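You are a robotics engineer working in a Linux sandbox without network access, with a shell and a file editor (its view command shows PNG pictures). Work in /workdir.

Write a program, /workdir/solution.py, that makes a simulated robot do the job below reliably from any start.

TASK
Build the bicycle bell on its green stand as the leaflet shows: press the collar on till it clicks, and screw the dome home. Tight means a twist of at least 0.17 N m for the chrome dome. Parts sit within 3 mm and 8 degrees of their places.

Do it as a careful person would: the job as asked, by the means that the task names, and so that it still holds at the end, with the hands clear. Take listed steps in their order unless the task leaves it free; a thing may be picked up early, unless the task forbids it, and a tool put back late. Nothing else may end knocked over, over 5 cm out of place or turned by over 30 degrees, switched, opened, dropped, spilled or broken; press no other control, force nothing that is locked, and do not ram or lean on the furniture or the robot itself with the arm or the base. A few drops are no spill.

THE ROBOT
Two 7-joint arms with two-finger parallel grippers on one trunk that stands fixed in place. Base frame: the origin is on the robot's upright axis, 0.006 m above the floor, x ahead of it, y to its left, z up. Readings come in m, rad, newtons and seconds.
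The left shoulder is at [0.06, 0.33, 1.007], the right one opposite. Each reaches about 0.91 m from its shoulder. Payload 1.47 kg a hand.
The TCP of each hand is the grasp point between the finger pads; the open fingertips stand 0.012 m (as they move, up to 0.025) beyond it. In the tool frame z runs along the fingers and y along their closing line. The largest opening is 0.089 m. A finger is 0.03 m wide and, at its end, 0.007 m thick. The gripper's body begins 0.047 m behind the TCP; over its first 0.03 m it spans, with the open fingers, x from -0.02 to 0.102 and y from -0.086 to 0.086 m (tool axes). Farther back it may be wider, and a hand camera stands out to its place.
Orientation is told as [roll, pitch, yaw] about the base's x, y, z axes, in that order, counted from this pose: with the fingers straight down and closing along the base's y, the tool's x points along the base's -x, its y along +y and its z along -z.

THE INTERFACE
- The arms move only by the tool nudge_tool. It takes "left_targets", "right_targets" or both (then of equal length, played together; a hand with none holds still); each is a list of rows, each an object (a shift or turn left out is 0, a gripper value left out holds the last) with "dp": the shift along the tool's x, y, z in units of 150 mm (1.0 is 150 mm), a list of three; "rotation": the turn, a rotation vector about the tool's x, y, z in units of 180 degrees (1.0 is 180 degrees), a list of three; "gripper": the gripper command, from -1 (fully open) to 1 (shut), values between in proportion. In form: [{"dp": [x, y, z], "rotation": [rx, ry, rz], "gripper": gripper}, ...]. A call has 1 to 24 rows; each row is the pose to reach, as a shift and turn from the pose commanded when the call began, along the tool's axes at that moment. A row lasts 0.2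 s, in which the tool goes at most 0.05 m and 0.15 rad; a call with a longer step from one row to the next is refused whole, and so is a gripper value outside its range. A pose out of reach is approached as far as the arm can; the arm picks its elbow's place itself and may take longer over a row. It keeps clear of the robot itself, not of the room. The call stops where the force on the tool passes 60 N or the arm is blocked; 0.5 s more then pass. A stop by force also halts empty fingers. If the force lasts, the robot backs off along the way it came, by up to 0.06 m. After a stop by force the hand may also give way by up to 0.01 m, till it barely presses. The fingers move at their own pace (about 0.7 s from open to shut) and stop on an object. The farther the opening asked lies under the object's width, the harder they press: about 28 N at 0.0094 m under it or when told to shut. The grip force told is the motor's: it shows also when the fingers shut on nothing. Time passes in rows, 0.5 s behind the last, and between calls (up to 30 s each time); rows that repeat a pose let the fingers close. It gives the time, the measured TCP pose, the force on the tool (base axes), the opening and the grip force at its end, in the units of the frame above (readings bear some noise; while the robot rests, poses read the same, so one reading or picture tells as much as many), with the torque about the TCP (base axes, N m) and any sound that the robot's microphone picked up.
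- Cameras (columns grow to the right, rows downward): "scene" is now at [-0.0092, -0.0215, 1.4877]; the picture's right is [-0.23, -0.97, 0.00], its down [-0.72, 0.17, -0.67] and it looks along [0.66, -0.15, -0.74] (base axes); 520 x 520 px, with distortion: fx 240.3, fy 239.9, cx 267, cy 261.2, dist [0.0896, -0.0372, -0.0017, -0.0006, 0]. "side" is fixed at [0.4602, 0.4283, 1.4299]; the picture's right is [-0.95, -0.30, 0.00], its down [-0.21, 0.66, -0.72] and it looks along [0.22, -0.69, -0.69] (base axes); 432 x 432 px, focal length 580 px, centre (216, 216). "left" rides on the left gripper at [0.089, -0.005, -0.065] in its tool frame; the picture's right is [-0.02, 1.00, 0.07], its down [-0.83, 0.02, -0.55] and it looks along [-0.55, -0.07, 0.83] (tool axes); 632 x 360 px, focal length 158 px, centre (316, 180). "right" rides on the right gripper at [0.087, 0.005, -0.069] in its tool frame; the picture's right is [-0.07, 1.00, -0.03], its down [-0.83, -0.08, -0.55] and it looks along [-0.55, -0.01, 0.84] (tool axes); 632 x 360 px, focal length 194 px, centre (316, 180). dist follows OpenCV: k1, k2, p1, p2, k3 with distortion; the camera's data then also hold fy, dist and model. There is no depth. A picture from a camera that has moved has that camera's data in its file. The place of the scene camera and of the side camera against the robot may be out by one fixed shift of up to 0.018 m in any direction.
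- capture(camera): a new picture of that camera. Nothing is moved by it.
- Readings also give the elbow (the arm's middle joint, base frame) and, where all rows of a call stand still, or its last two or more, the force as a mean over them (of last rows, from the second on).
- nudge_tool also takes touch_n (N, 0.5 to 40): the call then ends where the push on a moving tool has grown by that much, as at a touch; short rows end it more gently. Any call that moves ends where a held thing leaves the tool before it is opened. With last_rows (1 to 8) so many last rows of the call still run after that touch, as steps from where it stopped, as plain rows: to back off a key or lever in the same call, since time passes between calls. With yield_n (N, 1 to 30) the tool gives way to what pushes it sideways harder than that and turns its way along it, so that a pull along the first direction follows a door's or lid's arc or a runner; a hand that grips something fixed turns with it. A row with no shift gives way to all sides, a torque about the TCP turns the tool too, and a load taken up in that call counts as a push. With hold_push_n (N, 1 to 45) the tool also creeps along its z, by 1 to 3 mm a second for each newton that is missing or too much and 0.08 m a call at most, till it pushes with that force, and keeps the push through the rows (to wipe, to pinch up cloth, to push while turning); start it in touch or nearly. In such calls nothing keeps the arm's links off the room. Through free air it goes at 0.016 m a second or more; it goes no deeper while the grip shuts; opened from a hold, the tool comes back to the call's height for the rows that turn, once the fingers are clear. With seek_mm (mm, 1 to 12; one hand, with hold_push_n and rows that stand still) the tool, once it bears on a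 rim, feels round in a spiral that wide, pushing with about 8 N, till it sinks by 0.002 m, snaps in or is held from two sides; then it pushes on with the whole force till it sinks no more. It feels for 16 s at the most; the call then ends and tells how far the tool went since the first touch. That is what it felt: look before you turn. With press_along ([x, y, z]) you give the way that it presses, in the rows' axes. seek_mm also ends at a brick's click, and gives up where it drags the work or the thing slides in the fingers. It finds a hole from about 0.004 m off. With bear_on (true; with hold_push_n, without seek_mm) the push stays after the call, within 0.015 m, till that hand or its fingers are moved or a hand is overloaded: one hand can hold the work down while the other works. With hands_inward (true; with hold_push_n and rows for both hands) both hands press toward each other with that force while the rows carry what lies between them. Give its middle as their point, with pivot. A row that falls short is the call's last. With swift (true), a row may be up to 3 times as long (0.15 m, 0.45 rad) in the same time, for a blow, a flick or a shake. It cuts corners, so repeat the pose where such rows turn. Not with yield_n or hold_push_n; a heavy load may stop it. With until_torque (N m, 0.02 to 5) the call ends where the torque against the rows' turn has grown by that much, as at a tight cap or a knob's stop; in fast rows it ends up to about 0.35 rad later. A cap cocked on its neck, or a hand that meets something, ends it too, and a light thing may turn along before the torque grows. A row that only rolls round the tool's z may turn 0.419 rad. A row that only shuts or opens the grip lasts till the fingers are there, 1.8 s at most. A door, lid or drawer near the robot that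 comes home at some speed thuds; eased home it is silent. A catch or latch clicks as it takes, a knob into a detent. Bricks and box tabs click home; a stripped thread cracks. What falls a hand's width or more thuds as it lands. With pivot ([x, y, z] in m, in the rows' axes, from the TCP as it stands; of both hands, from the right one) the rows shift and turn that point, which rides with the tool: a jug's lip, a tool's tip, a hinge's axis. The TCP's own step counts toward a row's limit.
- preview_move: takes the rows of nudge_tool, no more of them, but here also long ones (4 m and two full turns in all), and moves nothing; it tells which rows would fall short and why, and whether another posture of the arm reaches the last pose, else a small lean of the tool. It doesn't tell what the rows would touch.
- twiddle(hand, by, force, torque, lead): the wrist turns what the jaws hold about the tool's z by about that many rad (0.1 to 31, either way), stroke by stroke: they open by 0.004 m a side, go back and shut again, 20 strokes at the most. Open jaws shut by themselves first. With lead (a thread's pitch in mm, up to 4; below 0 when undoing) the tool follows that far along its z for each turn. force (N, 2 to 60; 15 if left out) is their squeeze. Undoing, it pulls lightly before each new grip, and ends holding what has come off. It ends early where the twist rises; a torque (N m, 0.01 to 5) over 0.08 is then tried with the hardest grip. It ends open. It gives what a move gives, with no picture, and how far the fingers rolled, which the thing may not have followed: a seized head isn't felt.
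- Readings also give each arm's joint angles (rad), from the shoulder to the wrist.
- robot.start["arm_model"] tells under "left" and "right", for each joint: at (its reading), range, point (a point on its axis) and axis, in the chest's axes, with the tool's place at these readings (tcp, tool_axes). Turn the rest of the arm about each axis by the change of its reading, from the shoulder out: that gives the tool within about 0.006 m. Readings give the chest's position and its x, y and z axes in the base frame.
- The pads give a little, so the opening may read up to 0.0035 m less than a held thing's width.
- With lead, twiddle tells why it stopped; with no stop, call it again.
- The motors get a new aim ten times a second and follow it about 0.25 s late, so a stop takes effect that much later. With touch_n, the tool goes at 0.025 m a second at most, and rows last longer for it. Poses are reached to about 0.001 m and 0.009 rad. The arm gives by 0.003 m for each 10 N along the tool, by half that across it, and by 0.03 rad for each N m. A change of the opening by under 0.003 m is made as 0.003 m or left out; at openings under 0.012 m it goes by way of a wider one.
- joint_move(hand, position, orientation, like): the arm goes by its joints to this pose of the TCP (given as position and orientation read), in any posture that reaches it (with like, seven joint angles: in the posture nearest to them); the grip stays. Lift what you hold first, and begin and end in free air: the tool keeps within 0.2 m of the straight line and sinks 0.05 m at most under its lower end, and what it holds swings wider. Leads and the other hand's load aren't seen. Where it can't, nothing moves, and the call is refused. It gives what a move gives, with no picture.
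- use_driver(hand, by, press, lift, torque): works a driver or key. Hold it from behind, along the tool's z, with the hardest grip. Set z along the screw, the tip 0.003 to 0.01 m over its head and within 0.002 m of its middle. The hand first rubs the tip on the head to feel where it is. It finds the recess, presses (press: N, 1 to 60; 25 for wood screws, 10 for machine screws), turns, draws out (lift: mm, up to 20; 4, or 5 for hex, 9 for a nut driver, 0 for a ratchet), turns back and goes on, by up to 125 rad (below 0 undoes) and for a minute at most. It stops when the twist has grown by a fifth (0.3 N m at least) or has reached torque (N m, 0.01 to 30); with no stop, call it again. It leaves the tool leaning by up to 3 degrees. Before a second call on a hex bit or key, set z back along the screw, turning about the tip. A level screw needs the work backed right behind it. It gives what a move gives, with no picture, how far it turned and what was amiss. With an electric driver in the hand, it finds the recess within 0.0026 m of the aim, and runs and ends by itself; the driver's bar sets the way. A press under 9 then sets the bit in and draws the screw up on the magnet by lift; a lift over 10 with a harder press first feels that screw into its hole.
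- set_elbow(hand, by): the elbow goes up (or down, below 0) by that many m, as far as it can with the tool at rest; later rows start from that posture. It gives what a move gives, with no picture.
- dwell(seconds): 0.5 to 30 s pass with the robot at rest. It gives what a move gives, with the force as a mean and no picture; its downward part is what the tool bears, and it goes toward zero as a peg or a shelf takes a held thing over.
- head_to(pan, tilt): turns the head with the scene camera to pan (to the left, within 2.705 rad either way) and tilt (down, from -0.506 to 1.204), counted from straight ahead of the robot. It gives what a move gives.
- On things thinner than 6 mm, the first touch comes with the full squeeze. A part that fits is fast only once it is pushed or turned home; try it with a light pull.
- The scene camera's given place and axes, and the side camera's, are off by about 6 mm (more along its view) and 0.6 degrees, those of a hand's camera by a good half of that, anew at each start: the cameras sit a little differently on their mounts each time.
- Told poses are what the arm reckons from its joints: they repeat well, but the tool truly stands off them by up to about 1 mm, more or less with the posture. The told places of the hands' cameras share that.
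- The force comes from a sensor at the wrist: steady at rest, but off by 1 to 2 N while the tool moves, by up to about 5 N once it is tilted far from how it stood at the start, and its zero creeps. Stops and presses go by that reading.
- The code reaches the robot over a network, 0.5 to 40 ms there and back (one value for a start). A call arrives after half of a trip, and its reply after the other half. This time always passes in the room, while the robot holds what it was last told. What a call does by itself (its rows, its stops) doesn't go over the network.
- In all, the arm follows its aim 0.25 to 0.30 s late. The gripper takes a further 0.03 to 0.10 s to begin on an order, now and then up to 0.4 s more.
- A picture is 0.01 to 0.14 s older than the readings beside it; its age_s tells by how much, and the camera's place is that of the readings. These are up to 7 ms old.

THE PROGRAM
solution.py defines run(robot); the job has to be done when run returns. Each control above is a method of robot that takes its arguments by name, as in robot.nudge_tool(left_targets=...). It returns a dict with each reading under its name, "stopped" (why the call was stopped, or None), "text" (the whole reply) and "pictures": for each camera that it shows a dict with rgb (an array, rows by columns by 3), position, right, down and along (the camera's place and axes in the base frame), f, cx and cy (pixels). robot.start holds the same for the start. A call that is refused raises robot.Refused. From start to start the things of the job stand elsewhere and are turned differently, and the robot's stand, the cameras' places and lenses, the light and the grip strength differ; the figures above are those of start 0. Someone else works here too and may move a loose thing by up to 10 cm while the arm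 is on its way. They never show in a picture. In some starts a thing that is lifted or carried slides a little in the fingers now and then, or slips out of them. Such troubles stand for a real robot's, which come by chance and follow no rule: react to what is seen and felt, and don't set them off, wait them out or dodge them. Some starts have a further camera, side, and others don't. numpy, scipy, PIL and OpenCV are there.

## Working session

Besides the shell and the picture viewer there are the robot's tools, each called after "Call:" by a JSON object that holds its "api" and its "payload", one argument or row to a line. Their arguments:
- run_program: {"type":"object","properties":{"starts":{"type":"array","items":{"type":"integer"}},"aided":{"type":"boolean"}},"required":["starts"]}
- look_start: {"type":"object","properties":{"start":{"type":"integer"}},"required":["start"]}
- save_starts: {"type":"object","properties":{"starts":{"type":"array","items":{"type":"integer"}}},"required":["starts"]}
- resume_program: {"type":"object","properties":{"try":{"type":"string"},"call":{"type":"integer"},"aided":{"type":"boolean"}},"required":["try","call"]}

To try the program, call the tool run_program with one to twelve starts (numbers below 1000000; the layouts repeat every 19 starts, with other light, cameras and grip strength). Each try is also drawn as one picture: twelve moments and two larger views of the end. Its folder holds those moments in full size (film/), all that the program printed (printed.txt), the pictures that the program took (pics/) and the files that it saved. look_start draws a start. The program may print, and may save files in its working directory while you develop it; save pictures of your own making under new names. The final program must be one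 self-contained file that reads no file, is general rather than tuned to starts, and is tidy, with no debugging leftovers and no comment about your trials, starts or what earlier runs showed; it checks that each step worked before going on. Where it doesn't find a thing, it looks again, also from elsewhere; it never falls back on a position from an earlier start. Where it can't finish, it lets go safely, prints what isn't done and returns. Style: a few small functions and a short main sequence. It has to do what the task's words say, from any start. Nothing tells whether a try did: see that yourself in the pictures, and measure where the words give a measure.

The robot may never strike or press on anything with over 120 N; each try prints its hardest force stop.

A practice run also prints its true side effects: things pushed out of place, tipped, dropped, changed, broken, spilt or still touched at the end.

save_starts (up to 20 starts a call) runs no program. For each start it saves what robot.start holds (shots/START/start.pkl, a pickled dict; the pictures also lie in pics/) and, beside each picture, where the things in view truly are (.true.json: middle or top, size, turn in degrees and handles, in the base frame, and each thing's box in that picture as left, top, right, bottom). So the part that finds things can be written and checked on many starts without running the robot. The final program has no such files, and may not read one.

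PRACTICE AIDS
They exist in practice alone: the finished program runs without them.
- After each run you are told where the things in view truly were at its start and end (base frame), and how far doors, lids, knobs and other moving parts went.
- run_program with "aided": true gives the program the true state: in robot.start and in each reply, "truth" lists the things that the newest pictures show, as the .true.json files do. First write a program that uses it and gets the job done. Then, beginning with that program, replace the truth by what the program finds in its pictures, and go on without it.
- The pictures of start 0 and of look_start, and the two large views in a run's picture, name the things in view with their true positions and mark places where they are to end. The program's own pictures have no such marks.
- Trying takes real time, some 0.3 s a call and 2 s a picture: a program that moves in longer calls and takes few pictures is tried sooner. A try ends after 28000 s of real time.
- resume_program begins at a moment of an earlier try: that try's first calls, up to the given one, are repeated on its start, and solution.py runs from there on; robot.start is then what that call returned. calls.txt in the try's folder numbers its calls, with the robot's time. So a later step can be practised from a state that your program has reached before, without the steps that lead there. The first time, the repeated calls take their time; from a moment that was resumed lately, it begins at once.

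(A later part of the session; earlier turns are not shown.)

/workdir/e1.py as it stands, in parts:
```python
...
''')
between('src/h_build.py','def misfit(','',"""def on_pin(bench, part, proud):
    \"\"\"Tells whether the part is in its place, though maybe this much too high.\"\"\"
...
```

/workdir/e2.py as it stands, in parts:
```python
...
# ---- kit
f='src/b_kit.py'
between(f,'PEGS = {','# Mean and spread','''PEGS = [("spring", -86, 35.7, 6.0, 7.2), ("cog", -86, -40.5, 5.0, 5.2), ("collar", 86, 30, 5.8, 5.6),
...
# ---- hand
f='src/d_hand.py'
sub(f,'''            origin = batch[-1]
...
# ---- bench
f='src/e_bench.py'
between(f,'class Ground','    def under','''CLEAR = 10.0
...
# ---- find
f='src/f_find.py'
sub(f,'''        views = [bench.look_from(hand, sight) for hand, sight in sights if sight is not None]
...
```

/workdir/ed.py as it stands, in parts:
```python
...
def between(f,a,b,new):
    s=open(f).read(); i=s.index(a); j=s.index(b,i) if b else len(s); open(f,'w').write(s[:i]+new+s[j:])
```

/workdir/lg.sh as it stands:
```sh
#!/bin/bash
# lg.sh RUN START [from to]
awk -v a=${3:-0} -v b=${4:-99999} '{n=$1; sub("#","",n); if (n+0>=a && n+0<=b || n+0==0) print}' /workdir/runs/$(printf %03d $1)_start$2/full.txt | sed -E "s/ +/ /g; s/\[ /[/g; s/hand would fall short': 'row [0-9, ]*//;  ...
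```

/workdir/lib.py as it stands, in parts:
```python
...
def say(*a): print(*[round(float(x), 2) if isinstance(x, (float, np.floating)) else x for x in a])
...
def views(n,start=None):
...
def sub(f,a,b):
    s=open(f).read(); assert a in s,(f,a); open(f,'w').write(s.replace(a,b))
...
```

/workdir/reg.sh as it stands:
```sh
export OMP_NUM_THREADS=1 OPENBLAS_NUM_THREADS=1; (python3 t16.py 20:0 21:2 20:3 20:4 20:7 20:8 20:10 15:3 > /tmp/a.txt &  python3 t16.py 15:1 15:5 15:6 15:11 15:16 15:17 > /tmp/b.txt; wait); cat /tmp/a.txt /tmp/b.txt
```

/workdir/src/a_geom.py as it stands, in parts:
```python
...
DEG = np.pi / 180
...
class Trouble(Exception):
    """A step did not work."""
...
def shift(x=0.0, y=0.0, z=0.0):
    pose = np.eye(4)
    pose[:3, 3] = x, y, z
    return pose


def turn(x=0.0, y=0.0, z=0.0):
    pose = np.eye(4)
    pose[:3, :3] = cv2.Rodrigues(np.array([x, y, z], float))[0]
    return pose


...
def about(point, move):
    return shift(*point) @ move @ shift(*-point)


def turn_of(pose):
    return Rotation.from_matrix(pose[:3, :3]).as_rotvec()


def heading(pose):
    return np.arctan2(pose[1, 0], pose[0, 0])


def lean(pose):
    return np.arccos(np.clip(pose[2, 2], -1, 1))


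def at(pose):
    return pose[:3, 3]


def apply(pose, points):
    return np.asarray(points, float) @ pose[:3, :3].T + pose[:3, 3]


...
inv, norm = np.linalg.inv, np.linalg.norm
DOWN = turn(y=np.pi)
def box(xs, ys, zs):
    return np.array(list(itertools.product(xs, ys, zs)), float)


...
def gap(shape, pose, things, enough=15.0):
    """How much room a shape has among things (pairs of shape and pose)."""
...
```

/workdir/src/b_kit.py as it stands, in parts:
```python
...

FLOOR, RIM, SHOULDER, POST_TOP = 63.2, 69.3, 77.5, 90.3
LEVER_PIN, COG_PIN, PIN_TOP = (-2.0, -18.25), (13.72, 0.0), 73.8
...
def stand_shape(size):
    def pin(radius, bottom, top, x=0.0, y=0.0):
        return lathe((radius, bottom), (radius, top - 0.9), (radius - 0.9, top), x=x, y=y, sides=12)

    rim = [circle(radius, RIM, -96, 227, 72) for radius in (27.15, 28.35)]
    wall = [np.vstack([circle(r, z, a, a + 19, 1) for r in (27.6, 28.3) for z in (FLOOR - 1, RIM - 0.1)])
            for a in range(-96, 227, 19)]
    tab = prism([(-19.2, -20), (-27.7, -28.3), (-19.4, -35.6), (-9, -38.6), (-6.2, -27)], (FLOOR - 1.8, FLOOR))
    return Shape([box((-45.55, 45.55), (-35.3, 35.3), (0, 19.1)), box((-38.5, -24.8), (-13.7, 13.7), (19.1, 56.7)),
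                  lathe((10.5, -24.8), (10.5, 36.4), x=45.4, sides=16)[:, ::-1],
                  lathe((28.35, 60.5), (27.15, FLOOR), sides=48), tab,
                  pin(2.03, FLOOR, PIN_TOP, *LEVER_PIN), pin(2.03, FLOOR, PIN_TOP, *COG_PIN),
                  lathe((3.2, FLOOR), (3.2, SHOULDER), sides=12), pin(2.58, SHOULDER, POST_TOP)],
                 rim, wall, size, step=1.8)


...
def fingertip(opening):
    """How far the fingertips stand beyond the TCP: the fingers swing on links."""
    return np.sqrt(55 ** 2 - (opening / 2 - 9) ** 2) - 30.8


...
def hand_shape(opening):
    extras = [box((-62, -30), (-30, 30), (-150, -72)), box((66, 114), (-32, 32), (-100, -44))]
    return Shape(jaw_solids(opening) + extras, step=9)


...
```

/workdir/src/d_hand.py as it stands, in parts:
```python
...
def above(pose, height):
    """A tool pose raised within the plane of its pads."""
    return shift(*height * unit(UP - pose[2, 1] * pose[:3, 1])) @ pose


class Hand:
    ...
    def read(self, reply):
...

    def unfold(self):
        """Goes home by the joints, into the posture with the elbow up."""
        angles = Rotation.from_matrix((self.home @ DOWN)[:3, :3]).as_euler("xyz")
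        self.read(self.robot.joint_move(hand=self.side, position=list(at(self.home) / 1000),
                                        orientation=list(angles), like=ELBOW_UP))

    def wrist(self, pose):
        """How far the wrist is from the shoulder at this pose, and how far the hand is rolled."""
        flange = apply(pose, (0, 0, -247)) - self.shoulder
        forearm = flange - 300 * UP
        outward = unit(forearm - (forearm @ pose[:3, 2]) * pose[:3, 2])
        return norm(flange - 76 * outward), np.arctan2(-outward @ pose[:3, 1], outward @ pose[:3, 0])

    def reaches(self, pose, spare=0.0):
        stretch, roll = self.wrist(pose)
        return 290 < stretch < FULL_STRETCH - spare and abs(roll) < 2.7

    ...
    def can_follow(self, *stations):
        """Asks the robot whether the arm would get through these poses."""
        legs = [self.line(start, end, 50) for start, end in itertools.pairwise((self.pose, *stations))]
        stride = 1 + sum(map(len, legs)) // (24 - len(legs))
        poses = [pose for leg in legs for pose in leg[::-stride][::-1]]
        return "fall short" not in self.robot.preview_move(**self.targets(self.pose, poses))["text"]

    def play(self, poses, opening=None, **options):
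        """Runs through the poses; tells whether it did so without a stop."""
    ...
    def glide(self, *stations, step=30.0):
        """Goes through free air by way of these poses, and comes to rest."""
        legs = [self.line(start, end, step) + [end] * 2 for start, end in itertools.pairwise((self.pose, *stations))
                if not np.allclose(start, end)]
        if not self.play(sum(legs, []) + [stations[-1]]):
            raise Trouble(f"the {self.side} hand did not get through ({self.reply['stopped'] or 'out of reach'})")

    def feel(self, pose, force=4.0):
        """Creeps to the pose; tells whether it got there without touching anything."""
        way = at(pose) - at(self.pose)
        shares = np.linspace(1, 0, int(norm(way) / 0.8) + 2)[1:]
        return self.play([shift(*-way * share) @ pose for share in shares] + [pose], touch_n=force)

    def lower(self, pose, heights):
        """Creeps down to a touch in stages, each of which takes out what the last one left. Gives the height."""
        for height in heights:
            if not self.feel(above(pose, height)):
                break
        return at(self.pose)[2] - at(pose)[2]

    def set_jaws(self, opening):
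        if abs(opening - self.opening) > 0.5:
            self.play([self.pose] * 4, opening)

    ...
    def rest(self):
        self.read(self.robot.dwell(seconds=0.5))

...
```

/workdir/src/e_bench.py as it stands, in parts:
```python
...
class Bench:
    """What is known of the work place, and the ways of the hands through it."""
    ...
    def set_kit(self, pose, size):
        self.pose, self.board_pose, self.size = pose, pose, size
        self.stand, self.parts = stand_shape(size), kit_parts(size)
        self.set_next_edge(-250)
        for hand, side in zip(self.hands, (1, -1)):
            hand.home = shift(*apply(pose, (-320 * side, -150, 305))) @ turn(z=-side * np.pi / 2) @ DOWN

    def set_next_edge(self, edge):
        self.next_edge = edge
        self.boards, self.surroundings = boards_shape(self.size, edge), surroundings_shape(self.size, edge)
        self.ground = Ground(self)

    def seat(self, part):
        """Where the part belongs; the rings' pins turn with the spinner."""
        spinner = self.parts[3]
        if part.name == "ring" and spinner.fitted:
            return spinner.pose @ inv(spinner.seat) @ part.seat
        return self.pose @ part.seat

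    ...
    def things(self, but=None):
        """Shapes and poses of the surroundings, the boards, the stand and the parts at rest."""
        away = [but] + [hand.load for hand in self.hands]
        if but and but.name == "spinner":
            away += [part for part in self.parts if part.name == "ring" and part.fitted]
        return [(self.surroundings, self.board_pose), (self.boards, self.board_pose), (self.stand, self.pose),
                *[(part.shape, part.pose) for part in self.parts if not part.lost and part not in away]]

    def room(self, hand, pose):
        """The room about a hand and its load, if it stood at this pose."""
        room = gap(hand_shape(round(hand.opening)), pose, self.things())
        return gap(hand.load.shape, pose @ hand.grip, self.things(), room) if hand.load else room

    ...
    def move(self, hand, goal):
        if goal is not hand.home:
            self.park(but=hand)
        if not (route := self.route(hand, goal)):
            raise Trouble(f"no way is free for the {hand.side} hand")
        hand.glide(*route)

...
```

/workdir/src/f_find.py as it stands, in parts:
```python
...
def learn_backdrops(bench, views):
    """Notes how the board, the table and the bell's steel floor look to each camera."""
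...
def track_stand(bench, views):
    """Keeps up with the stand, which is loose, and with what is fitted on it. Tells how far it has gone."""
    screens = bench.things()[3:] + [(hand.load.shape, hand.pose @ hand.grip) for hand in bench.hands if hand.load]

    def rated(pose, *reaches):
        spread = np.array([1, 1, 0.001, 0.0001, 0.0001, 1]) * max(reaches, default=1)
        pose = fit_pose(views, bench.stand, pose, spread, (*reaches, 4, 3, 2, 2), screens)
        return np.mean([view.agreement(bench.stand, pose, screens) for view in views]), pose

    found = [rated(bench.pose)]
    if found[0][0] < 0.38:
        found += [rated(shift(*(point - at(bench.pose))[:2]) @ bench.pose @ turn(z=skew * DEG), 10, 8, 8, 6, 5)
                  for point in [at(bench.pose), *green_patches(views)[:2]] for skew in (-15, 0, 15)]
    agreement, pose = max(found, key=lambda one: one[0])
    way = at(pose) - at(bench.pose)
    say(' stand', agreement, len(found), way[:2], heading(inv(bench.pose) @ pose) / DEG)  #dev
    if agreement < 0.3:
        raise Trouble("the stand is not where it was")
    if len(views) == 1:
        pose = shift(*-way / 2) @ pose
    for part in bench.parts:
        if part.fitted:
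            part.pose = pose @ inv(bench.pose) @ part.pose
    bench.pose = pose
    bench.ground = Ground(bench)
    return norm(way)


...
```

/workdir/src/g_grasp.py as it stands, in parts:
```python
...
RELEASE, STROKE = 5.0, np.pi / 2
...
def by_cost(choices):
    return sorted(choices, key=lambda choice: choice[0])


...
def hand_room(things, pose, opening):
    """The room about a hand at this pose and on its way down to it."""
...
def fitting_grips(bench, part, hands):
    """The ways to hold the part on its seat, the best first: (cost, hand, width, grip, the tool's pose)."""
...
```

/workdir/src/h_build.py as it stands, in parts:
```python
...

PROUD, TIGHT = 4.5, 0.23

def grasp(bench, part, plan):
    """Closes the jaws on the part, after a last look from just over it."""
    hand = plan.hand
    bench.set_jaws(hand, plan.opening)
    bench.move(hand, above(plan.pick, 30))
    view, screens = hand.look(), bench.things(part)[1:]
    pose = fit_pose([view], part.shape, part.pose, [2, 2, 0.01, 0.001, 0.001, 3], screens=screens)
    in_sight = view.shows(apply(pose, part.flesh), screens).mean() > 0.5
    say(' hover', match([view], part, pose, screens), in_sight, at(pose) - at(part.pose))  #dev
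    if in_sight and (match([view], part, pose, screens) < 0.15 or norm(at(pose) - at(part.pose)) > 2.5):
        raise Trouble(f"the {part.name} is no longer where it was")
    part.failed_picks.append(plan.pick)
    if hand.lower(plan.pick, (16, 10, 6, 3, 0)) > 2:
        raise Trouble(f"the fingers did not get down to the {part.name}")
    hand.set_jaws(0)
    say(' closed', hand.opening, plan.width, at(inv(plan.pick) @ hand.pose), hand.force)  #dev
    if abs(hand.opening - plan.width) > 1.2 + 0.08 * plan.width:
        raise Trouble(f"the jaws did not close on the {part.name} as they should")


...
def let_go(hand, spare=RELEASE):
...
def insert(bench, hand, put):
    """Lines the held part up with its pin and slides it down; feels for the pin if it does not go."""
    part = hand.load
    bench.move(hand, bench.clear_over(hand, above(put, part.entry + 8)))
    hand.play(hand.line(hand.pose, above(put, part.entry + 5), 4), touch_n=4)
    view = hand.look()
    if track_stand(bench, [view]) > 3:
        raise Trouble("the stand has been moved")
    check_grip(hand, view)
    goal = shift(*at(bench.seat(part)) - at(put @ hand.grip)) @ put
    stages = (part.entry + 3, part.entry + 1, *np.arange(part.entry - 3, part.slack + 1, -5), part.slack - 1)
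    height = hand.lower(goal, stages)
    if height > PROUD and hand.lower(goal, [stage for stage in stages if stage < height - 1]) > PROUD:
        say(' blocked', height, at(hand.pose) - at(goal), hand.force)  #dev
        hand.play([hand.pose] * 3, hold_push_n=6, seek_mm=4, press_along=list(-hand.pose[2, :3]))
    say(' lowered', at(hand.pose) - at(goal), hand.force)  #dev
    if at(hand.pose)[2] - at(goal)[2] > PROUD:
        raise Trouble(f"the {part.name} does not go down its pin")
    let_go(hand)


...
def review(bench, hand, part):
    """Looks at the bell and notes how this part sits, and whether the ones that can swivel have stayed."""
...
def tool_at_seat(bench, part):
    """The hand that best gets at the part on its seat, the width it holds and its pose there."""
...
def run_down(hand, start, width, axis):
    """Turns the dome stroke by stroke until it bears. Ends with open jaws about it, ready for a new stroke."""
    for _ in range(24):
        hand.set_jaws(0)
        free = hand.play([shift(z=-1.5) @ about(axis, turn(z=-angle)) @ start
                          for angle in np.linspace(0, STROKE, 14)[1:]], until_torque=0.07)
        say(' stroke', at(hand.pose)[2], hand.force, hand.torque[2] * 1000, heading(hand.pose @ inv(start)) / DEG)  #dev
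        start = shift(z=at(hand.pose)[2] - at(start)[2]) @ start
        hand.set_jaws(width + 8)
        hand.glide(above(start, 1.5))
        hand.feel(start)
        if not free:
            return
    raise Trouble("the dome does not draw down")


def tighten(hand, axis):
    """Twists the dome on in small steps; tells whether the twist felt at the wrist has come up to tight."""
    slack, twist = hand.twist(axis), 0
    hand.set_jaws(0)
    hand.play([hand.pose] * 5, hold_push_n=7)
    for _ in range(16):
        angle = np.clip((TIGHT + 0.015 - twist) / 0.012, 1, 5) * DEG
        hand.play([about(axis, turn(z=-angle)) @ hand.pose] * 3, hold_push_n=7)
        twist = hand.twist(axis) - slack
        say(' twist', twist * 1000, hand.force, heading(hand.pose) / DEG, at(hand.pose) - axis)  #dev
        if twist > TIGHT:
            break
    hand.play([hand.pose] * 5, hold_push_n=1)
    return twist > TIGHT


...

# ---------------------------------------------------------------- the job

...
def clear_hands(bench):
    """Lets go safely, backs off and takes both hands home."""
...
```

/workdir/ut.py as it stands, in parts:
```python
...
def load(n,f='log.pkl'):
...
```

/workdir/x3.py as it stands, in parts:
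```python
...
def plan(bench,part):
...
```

View /workdir/runs/022_start1/film.png

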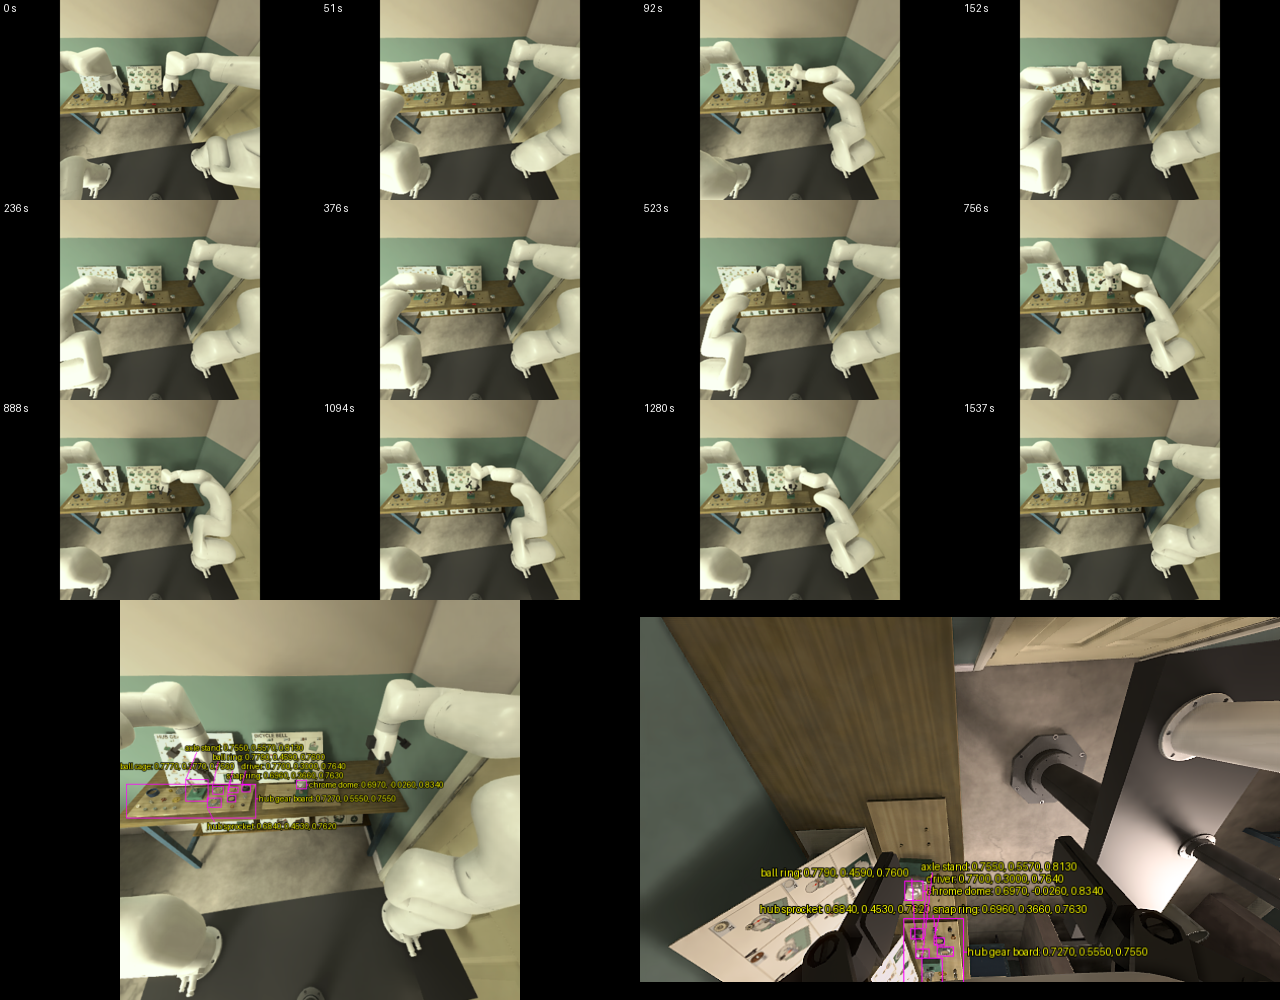

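```bash
cd /workdir && W=170 ./lg.sh 22 1 78 230 | grep -v search; echo; W=170 ./lg.sh 22 7 78 230 | grep "spring\|Trouble"|head -8; echo;  W=170 ./lg.sh 22 4 | grep "plan\|Trouble\|confirm dome" | head -24
```

```text
#81 stand 0.52 1 [0.34 -0.09] -0.15
#81 edge -282.0 [-0.16 -0.66 -0. ] 0.1
#91 confirm lever 0.6 [-54.9 -97.4 4.4] lean 88 | true d [-2.2 0.8 -1.5] tilt 90
#92 plan lever left interim w 2.09 7.09 tilt [-25. 59.] ends 4 at [-124. -21. 1.] yaw 30 grip [-13. 31. 32.] room 1.01
#96 hover 0.56 True [0.47 0.74 -0. ]
#102 closed 3.5 2.09 [-1.47 -0.08 -0.6 ] [-3.2 0.2 3.6]
Trouble: the jaws did not close on the lever as they should
#121 confirm lever 0.62 [-54.2 -96.5 4.8] lean 90 | true d [-2.2 0.6 -0.4] tilt 90
#122 plan lever left interim w 2.09 7.09 tilt [-12. 59.] ends 18 at [-126. -22. 2.] yaw 30 grip [-18. 31. 28.] room 1.09
#127 hover 0.55 True [0.34 -0.5 -0. ]
#133 closed 3.5 2.09 [-0.52 -0.11 -2.97] [-2.1 0.3 4.5]
Trouble: the jaws did not close on the lever as they should
#152 confirm lever 0.62 [-53.3 -96.5 4.8] lean 91 | true d [-1.3 0.6 -0.3] tilt 90
#153 plan lever left interim w 2.09 11.09 tilt [-31. 48.] ends 13 at [-121. -19. 2.] yaw 75 grip [-6. 31. 32.] room 0.97
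#158 hover 0.59 True [0.13 -0.58 -0. ]
#164 closed 3.5 2.09 [-1.29 0.2 -0.69] [-1.1 -0.2 4. ]
Trouble: the jaws did not close on the lever as they should
#183 confirm lever 0.59 [-52.9 -95.1 5.2] lean 89 | true d [-1.5 1. -0.9] tilt 90
#184 plan lever left interim w 2.09 11.09 tilt [41. -31.] ends 17 at [-131. -20. 2.] yaw 165 grip [3. -31. 35.] room 0.94
#190 hover 0.66 True [-0.29 -0.49 0. ]
#196 closed 3.3 2.09 [1.09 -0.79 -2.02] [-0.6 -0.1 3. ]
#197 lifted 2.9 [1.2 1.1 2.1]
 #203 nudge_tool row 5: touch c {} 
#203 set down 2.09 [0.9 -1. 0.5]
#215 confirm lever 0.71 [-135.6 -17.9 -0.1] lean 0 | true d [2.3 -2.4 1.5] tilt 0
#216 plan lever left FIT w 2.09 16.09 tilt [0. 0.] ends 0 at [-2. -18. 61.] yaw 126 grip [0. 31. 31.] room 4
#221 hover 0.65 True [0.07 -0.31 -0. ]
#227 closed 2.4 2.09 [-0.71 -0.02 -0.34] [0.6 -0.6 0. ]
#228 lifted 2.4 [0.4 -0.4 -0.6]
Trouble: the stand is not where it was
Trouble: the stand is not where it was
The bell is built.

#79 search spring [0.48] [-67.2 26.6 -0. ] lean 0 | true d [-0.3 -0.2 -0.2] tilt 0
#136 confirm spring 0.58 [-67.2 26.3 -0. ] lean 0 | true d [-0. -0.2 -0.2] tilt 0
Trouble: the spring cannot be taken where it lies
#159 search spring [0.53] [-67.6 26.3 -0. ] lean 0 | true d [0.1 -0.3 -0.2] tilt 0
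#169 confirm spring 0.6 [-67.4 26.5 -0. ] lean 0 | true d [-0.1 -0. -0.2] tilt 0
Trouble: the spring cannot be taken where it lies
#192 search spring [0.51] [-67.8 26.3 -0. ] lean 0 | true d [-0. -0.3 -0.2] tilt 0
#202 confirm spring 0.61 [-67.7 26.4 -0. ] lean 0 | true d [-0.1 -0.1 -0.2] tilt 0

#90 plan lever left FIT w 2.28 16.28 tilt [0. 0.] ends 0 at [-2. -19. 67.] yaw 126 grip [0. 34. 32.] room 4
#137 plan spring left FIT w 12.08 26.08 tilt [0. 0.] ends 0 at [-2. -19. 69.] yaw 88 grip [0. 0. 29.] room 1.22
#183 plan cog left FIT w 19.08 33.08 tilt [-0. -0.] ends 0 at [15. 0. 67.] yaw -168 grip [5. 0. 31.] room 4
Trouble: the cog slipped out of the fingers
#232 plan cog left FIT w 19.08 33.08 tilt [0. 0.] ends 0 at [15. -0. 67.] yaw 27 grip [-5. -0. 31.] room 1.73
#287 plan spinner right interim w 12.72 26.72 tilt [-0. -0.] ends 0 at [-9. -75. 0.] yaw 122 grip [-3. 0. 36.] room 1.66
#320 plan spinner left FIT w 12.72 26.72 tilt [0. 0.] ends 0 at [0. -0. 67.] yaw -180 grip [0. 0. 36.] room 4
#373 plan ring left FIT w 14.2 28.2 tilt [6. 6.] ends 0 at [-18. -0. 81.] yaw 30 grip [5. -0. 25.] room 0.94
#416 plan spinner left FIT w 12.72 17.72 tilt [0. 0.] ends 0 at [0. 0. 67.] yaw 0 grip [0. -0. 36.] room 0.92
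#455 plan ring left FIT w 14.2 28.2 tilt [0. 1.] ends 2 at [18. -0. 82.] yaw -1 grip [0. -0. 25.] room 1.11
#499 plan collar left FIT w 12.72 26.72 tilt [11. 11.] ends 0 at [-0. 0. 82.] yaw 75 grip [4. -0. 29.] room 2.59
#573 confirm dome 0.31 [214.1 -73.1 -0.1] lean 4 | true d [-1.2 -0.4 0.4] tilt 0
#574 plan dome right interim w 62.54 76.54 tilt [-0. -0.] ends 4 at [202. -50. 2.] yaw 92 grip [-0. 0. 22.] room 1.91
#603 confirm dome 0.27 [202. -59.1 -0. ] lean 0 | true d [-0.8 1.3 0.2] tilt 0
#634 confirm dome 0.27 [201.5 -59.2 -0.2] lean 1 | true d [-0.3 0.9 0.4] tilt 0
#635 plan dome right interim w 62.54 76.54 tilt [-0. -0.] ends 1 at [202. -50. 1.] yaw 92 grip [0. 0. 22.] room 1.88
#664 confirm dome 0.23 [203.6 -57.7 -0. ] lean 0 | true d [-1.6 1.6 0.2] tilt 0
#695 confirm dome 0.34 [201.9 -58.2 -0. ] lean 0 | true d [-0.5 0.1 0.2] tilt 0
#696 plan dome right interim w 62.54 76.54 tilt [-0. -0.] ends 0 at [202. -49. 0.] yaw 92 grip [0. -0. 22.] room 2.09
#726 confirm dome 0.29 [200.2 -57.8 -0. ] lean 0 | true d [-0.5 0.3 0.2] tilt 0
#727 plan dome right interim w 62.54 76.54 tilt [-0. -0.] ends 0 at [202. -49. 0.] yaw 92 grip [0. -0. 22.] room 2.09
#756 confirm dome 0.28 [200.6 -56.9 -0. ] lean 0 | true d [-1.5 0.5 0.2] tilt 0
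#757 plan dome right interim w 62.54 76.54 tilt [-0. -0.] ends 0 at [202. -49. 0.] yaw 92 grip [-0. 0. 22.] room 2.08
#786 confirm dome 0.29 [201.3 -58. -0.1] lean 0 | true d [-0.6 0.4 0.2] tilt 0
```

```bash
cd /workdir
cat > t19.py <<'E'
from lib import *
import lib
lib.say=lambda *a:None
def bearing_poses(bench, hand, sweep):
    shape, choices = hand_shape(0), []
    outward = np.arctan2(*(at(bench.pose) - hand.shoulder)[1::-1])
    for x, swing, tilt, roll in itertools.product((-15, 5, 25), range(-45, 46, 15), (50, 56, 62, 68), (-90, -60, 0, 60, 90)):
        tool = turn(z=outward + swing * DEG) @ turn(y=-tilt * DEG) @ turn(z=(180 + roll) * DEG) @ DOWN
        tips = apply(tool, box((-15, 15), (-7, 7), (fingertip(0),)))
        edge = tips[tips[:, 2] < tips[:, 2].min() + 0.5].mean(0)
        pose = shift(*apply(bench.pose, bench.size * np.array([x, -25, 19.1])) - edge) @ tool
        if hand.reaches(pose, 10) and gap(shape, shift(z=2) @ pose, bench.things()[2:]) > 1.5 and gap(shape, pose, bench.things()[:2]) > 6:
            choices.append((-gap(shape, pose, sweep, 60), pose,(x,swing,tilt,roll,round(hand.wrist(pose)[0]))))
    return by_cost(choices)
for s in (1,2,4,7,9):
    b,V=views(22,s);b.set_kit(V[20].r['stand'],b.size);b.set_next_edge(V[-1].r['edge'])
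    for p in b.parts: p.pose=b.seat(p);p.fitted=True;p.lost=False
    dome=b.parts[7]
    print(s,at(b.pose),[(round(c,1),h.side,round(heading(inv(b.pose)@P)/DEG),round(lean(P@DOWN)/DEG)) for c,h,w,g,P in itertools.islice(fitting_grips(b,dome,b.hands),5)])
    for c,h,w,g,start in itertools.islice(fitting_grips(b,dome,b.hands),2):
        o=[x for x in b.hands if x is not h][0]
        t=time.time();C=bearing_poses(b,o,[(hand_shape(round(w+10)),about(at(b.pose),turn(z=-a))@start) for a in np.linspace(0,STROKE,5)])
        print('   ',o.side,len(C),[(round(-c[0]),c[2]) for c in C[:4]],round(time.time()-t))
E
python3 t19.py
```

```text
1 [698.7  -23.98 753.41] [(np.float64(0.1), 'right', 98, 0), (np.float64(0.1), 'right', 83, 0), (np.float64(0.1), 'right', -97, 0), (np.float64(0.5), 'right', 113, 0), (np.float64(0.6), 'right', 98, 0)]
    left 38 [(10, (25, 30, 68, -60, 509)), (8, (25, 15, 68, -60, 497)), (6, (-15, 0, 68, -60, 487)), (6, (-15, 15, 68, -60, 481))] 1
    left 38 [(7, (25, 15, 68, -60, 497)), (6, (5, 15, 68, -60, 489)), (6, (-15, 0, 68, -60, 487)), (5, (-15, 15, 68, -60, 481))] 1
2 [ 638.   -200.67  760.37] [(np.float64(0.2), 'right', 98, 0), (np.float64(0.2), 'right', 83, 0), (np.float64(0.2), 'right', -97, 0), (np.float64(0.7), 'right', 98, 0), (np.float64(0.7), 'right', -97, 0)]
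    left 34 [(10, (25, 45, 68, -60, 598)), (8, (-15, 0, 68, -60, 543)), (7, (25, 30, 68, -60, 564)), (6, (-15, 15, 68, -60, 533))] 1
    left 34 [(8, (25, 30, 68, -60, 564)), (5, (-15, 0, 68, -60, 543)), (5, (25, 15, 68, -60, 552)), (5, (-15, 15, 68, -60, 533))] 1
4 [714.67  90.73 747.85] [(np.float64(0.1), 'left', 98, 0), (np.float64(0.1), 'left', 83, 0), (np.float64(0.3), 'left', 113, 0), (np.float64(0.3), 'left', 158, 0), (np.float64(0.3), 'left', -157, 0)]
    right 65 [(9, (25, 0, 68, 60, 530)), (9, (25, 30, 56, -90, 532)), (9, (-15, -15, 68, 60, 535)), (8, (25, 15, 56, -90, 525))] 1
    right 65 [(9, (25, 0, 68, 60, 530)), (8, (25, 15, 56, -90, 525)), (8, (-15, -15, 68, 60, 535)), (7, (-15, 0, 68, 60, 544))] 1
7 [ 705.53 -223.3   754.48] [(np.float64(0.2), 'right', 98, 0), (np.float64(0.2), 'right', 83, 0), (np.float64(0.2), 'right', -97, 0), (np.float64(0.7), 'right', 98, 0), (np.float64(0.7), 'right', -97, 0)]
    left 28 [(8, (25, 30, 68, -60, 625)), (8, (-15, 0, 68, -60, 608)), (6, (25, 15, 68, -60, 614)), (6, (-15, 15, 68, -60, 596))] 0
    left 28 [(6, (25, 15, 68, -60, 614)), (5, (-15, 0, 68, -60, 608)), (5, (-15, 15, 68, -60, 596)), (5, (5, 15, 68, -60, 605))] 0
9 [639.95 178.87 760.23] [(np.float64(0.1), 'left', 98, 0), (np.float64(0.1), 'left', 83, 0), (np.float64(0.6), 'left', 113, 0), (np.float64(0.6), 'left', 98, 0), (np.float64(0.6), 'left', 98, 0)]
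    right 57 [(9, (25, 0, 68, 60, 524)), (6, (-15, -15, 68, 60, 531)), (6, (25, 0, 56, -90, 556)), (6, (25, 0, 56, 90, 556))] 1
    right 57 [(9, (25, 0, 68, 60, 524)), (6, (25, -15, 68, 60, 515)), (6, (25, 0, 56, -90, 556)), (6, (25, 0, 56, 90, 556))] 1
```

```bash
cd /workdir && python3 - <<'E'
s=open('t19.py').read()
s=s[:s.index("    for c,h,w,g,start in")]+'''    c,h,w,g,start=next(fitting_grips(b,dome,b.hands));o=[x for x in b.hands if x is not h][0]
    for a0 in range(0,360,30):
        S=[about(at(b.pose),turn(z=-a*DEG))@start for a in (a0,a0+12,a0+24)]
        if not all(h.reaches(P,3) and hand_room(b.things(dome),P,w+5)>.5 for P in S): continue
        C=bearing_poses(b,o,[(hand_shape(round(w+8)),P) for P in S])
        print('   ',o.side,a0,[(round(-c[0]),c[2]) for c in C[:3]])
'''
s=s.replace("    print(s,at(b.pose),[","    print(s)#").replace("(1,2,4,7,9)","(1,4,7)").replace("(-15, 5, 25)","(-25, 0, 25)")
open('t19.py','w').write(s)
E
python3 t19.py
```

```text
1
    left 0 [(19, (-25, 0, 68, -60, 483)), (19, (-25, 15, 68, -60, 477)), (19, (25, 0, 68, -60, 505))]
    left 30 [(16, (-25, 0, 68, -60, 483)), (11, (25, 30, 68, -60, 509)), (11, (0, 15, 68, -60, 487))]
    left 60 [(12, (-25, 0, 68, -60, 483)), (10, (25, 30, 68, -60, 509)), (8, (-25, 15, 68, -60, 477))]
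    left 90 [(9, (-25, 0, 68, -60, 483)), (6, (25, 0, 68, -60, 505)), (6, (25, 15, 68, -60, 497))]
    left 210 [(11, (25, 30, 68, -60, 509)), (5, (25, 45, 56, -90, 540)), (4, (25, 30, 62, -60, 513))]
    left 240 [(10, (25, 30, 68, -60, 509)), (8, (-25, 15, 68, -60, 477)), (7, (25, 15, 68, -60, 497))]
    left 270 [(10, (25, 30, 68, -60, 509)), (9, (-25, 0, 68, -60, 483)), (8, (25, 15, 68, -60, 497))]
4
    right 0 [(24, (-25, 0, 68, 60, 548)), (24, (0, -15, 68, 60, 530)), (24, (0, 0, 68, 60, 539))]
    right 30 [(27, (-25, -15, 68, 60, 539)), (17, (0, -30, 68, 60, 539)), (16, (-25, 0, 68, 60, 548))]
    right 60 [(14, (-25, -15, 68, 60, 539)), (10, (25, 0, 68, 60, 530)), (9, (-25, 0, 68, 60, 548))]
    right 90 [(11, (-25, -15, 68, 60, 539)), (9, (25, 0, 68, 60, 530)), (8, (-25, 0, 68, 60, 548))]
    right 270 [(13, (25, 45, 56, -90, 560)), (11, (-25, -15, 68, 60, 539)), (10, (25, 30, 56, -90, 532))]
7
    left 0 [(18, (-25, 0, 68, -60, 604)), (17, (-25, 15, 68, -60, 592)), (16, (0, 15, 68, -60, 602))]
    left 30 [(17, (-25, 0, 68, -60, 604)), (12, (0, 15, 68, -60, 602)), (10, (-25, 15, 68, -60, 592))]
    left 60 [(12, (-25, 0, 68, -60, 604)), (9, (25, 30, 68, -60, 625)), (8, (-25, 15, 68, -60, 592))]
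    left 90 [(10, (-25, 0, 68, -60, 604)), (7, (25, 15, 68, -60, 614)), (6, (-25, 15, 68, -60, 592))]
    left 210 [(7, (25, 30, 68, -60, 625)), (-2, (0, 30, 68, -60, 611)), (-3, (25, 30, 62, -60, 628))]
    left 240 [(9, (25, 30, 68, -60, 625)), (8, (-25, 15, 68, -60, 592)), (6, (25, 15, 68, -60, 614))]
    left 270 [(10, (-25, 0, 68, -60, 604)), (8, (25, 30, 68, -60, 625)), (7, (25, 15, 68, -60, 614))]
```

```bash
cd /workdir && cat > e3.py <<'E'
from ed import *
h='src/h_build.py';f='src/f_find.py';e='src/e_bench.py';g='src/g_grasp.py'
sub(h,'PROUD, TIGHT = 4.5, 0.23','PROUD, TIGHT, SHORT_STROKE = 4.5, 0.24, 24 * DEG')
sub(h,'> 1.2 + 0.08 * plan.width','> 2 + 0.06 * plan.width')
sub(h,'press_along=list(-hand.pose[2, :3])','press_along=hand.down()')
sub('src/d_hand.py','''    def unfold(self):''','''    def down(self):
        """The way straight down, in the tool's axes."""
        return list(-self.pose[2, :3])

    def unfold(self):''')
sub(f,'for skew in (-15, 0, 15)]','for skew in range(-45, 46, 15)]')
sub(e,'''        room = gap(hand_shape(round(hand.opening)), pose, self.things())
''','''        others = [(hand_shape(round(other.opening)), other.pose) for other in self.hands if other is not hand]
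        room = gap(hand_shape(round(hand.opening)), pose, self.things() + others)
''')
sub(h,'until_torque=0.07','until_torque=0.06')
between(h,'def tighten(','# ---------------------------------------------------------------- the job','''def bearing_poses(bench, hand, turner):
    """The poses at which shut fingers bear on the stand's foot, those farthest from the turning hand first."""
    sweep = [(hand_shape(round(turner.opening)), about(at(bench.pose), turn(z=-angle)) @ turner.pose)
             for angle in np.linspace(0, SHORT_STROKE, 3)]
    outward, choices = np.arctan2(*(at(bench.pose) - hand.shoulder)[1::-1]), []
    for x, swing, tilt, roll in itertools.product((-32, 0, 32), range(-45, 46, 15), (56, 62, 68, 74), (-80, -60, 60, 80)):
        tool = turn(z=outward + swing * DEG) @ turn(y=-tilt * DEG) @ turn(z=(180 + roll) * DEG) @ DOWN
        corner = min(apply(tool, box((-15, 15), (-7, 7), (fingertip(0),))), key=lambda point: point[2])
        pose = shift(*apply(bench.pose, bench.size * np.array([x, -26, FOOT])) - corner) @ tool
        if (hand.reaches(pose, 10) and gap(hand_shape(0), pose, bench.things()[:2]) > 10
                and gap(hand_shape(0), shift(z=4) @ pose, bench.things()[2:]) > 2):
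            choices.append((-gap(hand_shape(0), pose, sweep, 60), pose))
            choices[-1] += ((x, swing, tilt, roll),)  #dev
    say(' bearing', [(round(-choice[0]), choice[2]) for choice in by_cost(choices)[:4]])  #dev
    return [choice[1] for choice in by_cost(choices)]


def steady_stand(bench, hand, turner):
    """Holds the stand down with the free hand, since it would else turn with the dome."""
    hand.set_jaws(0)
    for pose in bearing_poses(bench, hand, turner)[:12]:
        over = shift(z=4) @ pose
        route = bench.route(hand, over @ shift(z=-90))
        if route and hand.can_follow(*route, over, pose):
            hand.glide(*route, over @ shift(z=-30))
            if hand.feel(over, 6) and not hand.feel(shift(z=-6) @ pose):
                say(' touched', at(hand.pose) - at(pose), hand.force)  #dev
                hand.play([hand.pose] * 12, hold_push_n=25, press_along=hand.down(), bear_on=True)
                say(' bears', at(hand.pose) - at(pose), hand.force, hand.opening, turn_of(inv(pose) @ hand.pose) / DEG)  #dev
                return
            break
    raise Trouble("the stand cannot be held down")


def back_off(hand):
    hand.rest()
    over = shift(z=5) @ hand.pose
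    hand.glide(over, over @ shift(z=-90), step=10)


def tighten(hand, width, axis):
    """Twists the dome on slowly; tells whether the twist felt at the wrist has come up to tight."""
    start = hand.pose
    for _ in range(6):
        slack, twist = hand.twist(axis), 0
        hand.set_jaws(0)
        for _ in range(12):
            left = SHORT_STROKE + heading(hand.pose @ inv(start))
            if twist > TIGHT or left < 2 * DEG:
                break
            angles = np.arange(0.5 * DEG, min(left, 12 * DEG), 0.5 * DEG)
            hand.play([about(axis, turn(z=-angle)) @ hand.pose for angle in angles], until_torque=TIGHT + 0.02 - twist)
            twist = hand.twist(axis) - slack
            say(' twist', twist * 1000, hand.force, heading(hand.pose @ inv(start)) / DEG, at(hand.pose) - axis)  #dev
        hand.set_jaws(width + 8)
        if twist > TIGHT:
            return True
        hand.glide(start)
    return False


def screw_dome(bench, dome):
    (hand, width, start), axis = tool_at_seat(bench, dome), at(bench.pose)
    helper = next(other for other in bench.hands if other is not hand)
    start = shift(z=at(dome.pose)[2] - at(bench.seat(dome))[2]) @ start
    bench.set_jaws(hand, width + 10)
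    bench.move(hand, above(start, 25))
    if hand.lower(start, (12, 4, 0)) > 2:
        raise Trouble("the fingers did not get down to the dome")
    run_down(hand, start, width, axis)
    try:
        steady_stand(bench, helper, hand)
        dome.loose = not tighten(hand, width, axis)
    finally:
        back_off(helper)
    let_go(hand, 0)
    review(bench, hand, dome)


''')
sub('src/b_kit.py','FLOOR, RIM, SHOULDER, POST_TOP = 63.2,','FOOT, FLOOR, RIM, SHOULDER, POST_TOP = 19.1, 63.2,')
sub('src/b_kit.py','(0, 19.1)), box((-38.5, -24.8), (-13.7, 13.7), (19.1, 56.7))','(0, FOOT)), box((-38.5, -24.8), (-13.7, 13.7), (FOOT, 56.7))')
E
python3 e3.py; cat > st.py <<'E'
# python3 st.py RUN START call > state snippet for resumed tries
import sys,pickle,glob,base64,numpy as np
L=pickle.load(open(f'/workdir/runs/{int(sys.argv[1]):03d}_start{sys.argv[2]}/log.pkl','rb'))
from lib import views,learn_backdrops
b,W=views(sys.argv[1],sys.argv[2]);n=[v.n for v in W if 'survey' in v.tag][0];b.pose=W[n].r['stand'];learn_backdrops(b,W[:n])
s=dict(L['start']);s.pop('truth',0);s['pictures']={k:{a:b for a,b in p.items() if a!='rgb'} for k,p in s['pictures'].items()}
V=[v for v in L['views'] if v['call']<=int(sys.argv[3])+1][-1];N=([v for v in L['views'] if v['call']>V['call']] or [V])[0]
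d=dict(start=s,errors=L['errors'],stand=V['stand'],board=V['board'],size=L['size'],parts=N['parts'],fitted=V['fitted'],edge=V['edge'],back=[(h.backdrops,h.bell) for h in b.hands])
print(f'''
import base64,pickle
def restore(robot):
    d=pickle.loads(base64.b64decode({base64.b64encode(pickle.dumps(d))!r}))
    robot.start=d['start'];b=Bench(robot);b.set_kit(d['stand'],d['size']);b.board_pose=d['board']
    for h,e,k in zip(b.hands,d['errors'],d['back']): h.mount_error,h.arm_error=e;h.backdrops,h.bell=k;h.rest()
    for p,T,f in zip(b.parts,d['parts'],d['fitted']): p.pose=np.eye(4) if T is None else T;p.lost=T is None;p.fitted=f;p.loose=p.loose and not f
    b.set_next_edge(d['edge'])
    return b
''')
E
python3 st.py 22 1 660 > /tmp/x.py; cat >> /tmp/x.py <<'E'
def run(robot):
    bench=restore(robot);hand=bench.hands[1]
    hand.set_jaws(70);hand.glide(above(hand.pose,25));d=bench.parts[7];d.pose=bench.seat(d)@shift(z=.5)
    screw_dome(bench,d);print('loose',d.loose);clear_hands(bench)
E
./mk.sh /tmp/x.py; sed -n 655,672p runs/022_start1/calls.txt | tr '\n' ';'; ./lg.sh 22 1 650 672
```

```text
655 1321.4 s nudge_tool;656 1323.8 s nudge_tool;657 1327.4 s nudge_tool;658 1328.3 s nudge_tool;659 1330.3 s nudge_tool;660 1333.4 s nudge_tool;661 1335.4 s nudge_tool;662 1339.0 s nudge_tool;663 1340.1 s nudge_tool;664 1341.7 s nudge_tool;665 1345.0 s nudge_tool;666 1346.5 s nudge_tool;667 1350.1 s nudge_tool;668 1351.4 s nudge_tool;669 1353.0 s nudge_tool;670 1355.3 s nudge_tool;671 1356.8 s nudge_tool;672 1359.4 s nudge_tool;Trouble: the jaws did not close on the lever as they should
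Trouble: the jaws did not close on the lever as they should
Trouble: the jaws did not close on the lever as they should
#650 stroke 845.56 [3.6 -1.1 3.1] 0.0 -90.09
#655 stroke 845.66 [4.4 1.3 3.1] 0.0 -89.87
#660 stroke 845.96 [0.4 0.5 5.3] 0.0 -89.58
#665 stroke 845.86 [3.6 1.1 2.1] -30.0 -89.98
 #670 nudge_tool row 9: the torque grew by the amount asked; the commanded pose is {} 
#670 stroke 845.36 [2.1 0.8 0.6] -90.0 -51.25
Trouble: the stand is not where it was
Trouble: the stand is not where it was
The bell is built.
```

```bash
cd /workdir && ls && wc -l src/*
```

```text
dev_wrap.py
dv.py
dv_geom.py
e1.py
e2.py
e3.py
ed.py
fk.py
lg.sh
lib.py
m1.pkl
m1.py
m1b.pkl
m2.py
m3.py
mk.sh
mot.py
old
pics
reg.sh
runs
s_.py
shots
show.py
sl.py
solution.py
src
st.py
start0
t1.py
t10.py
t11.py
t12.py
t13.py
t14.py
t15.py
t16.py
t17.py
t18.py
t19.py
t2.py
t3.py
t4.py
t5.py
t6.py
t7.py
t8.py
t9.py
tab.py
tr.py
ut.py
v
x1.py
x2.py
x3.py
x6.py
x7.py
  160 src/a_geom.py
  150 src/b_kit.py
  123 src/c_vision.py
  149 src/d_hand.py
  168 src/e_bench.py
  326 src/f_find.py
  211 src/g_grasp.py
  330 src/h_build.py
 1617 total
```

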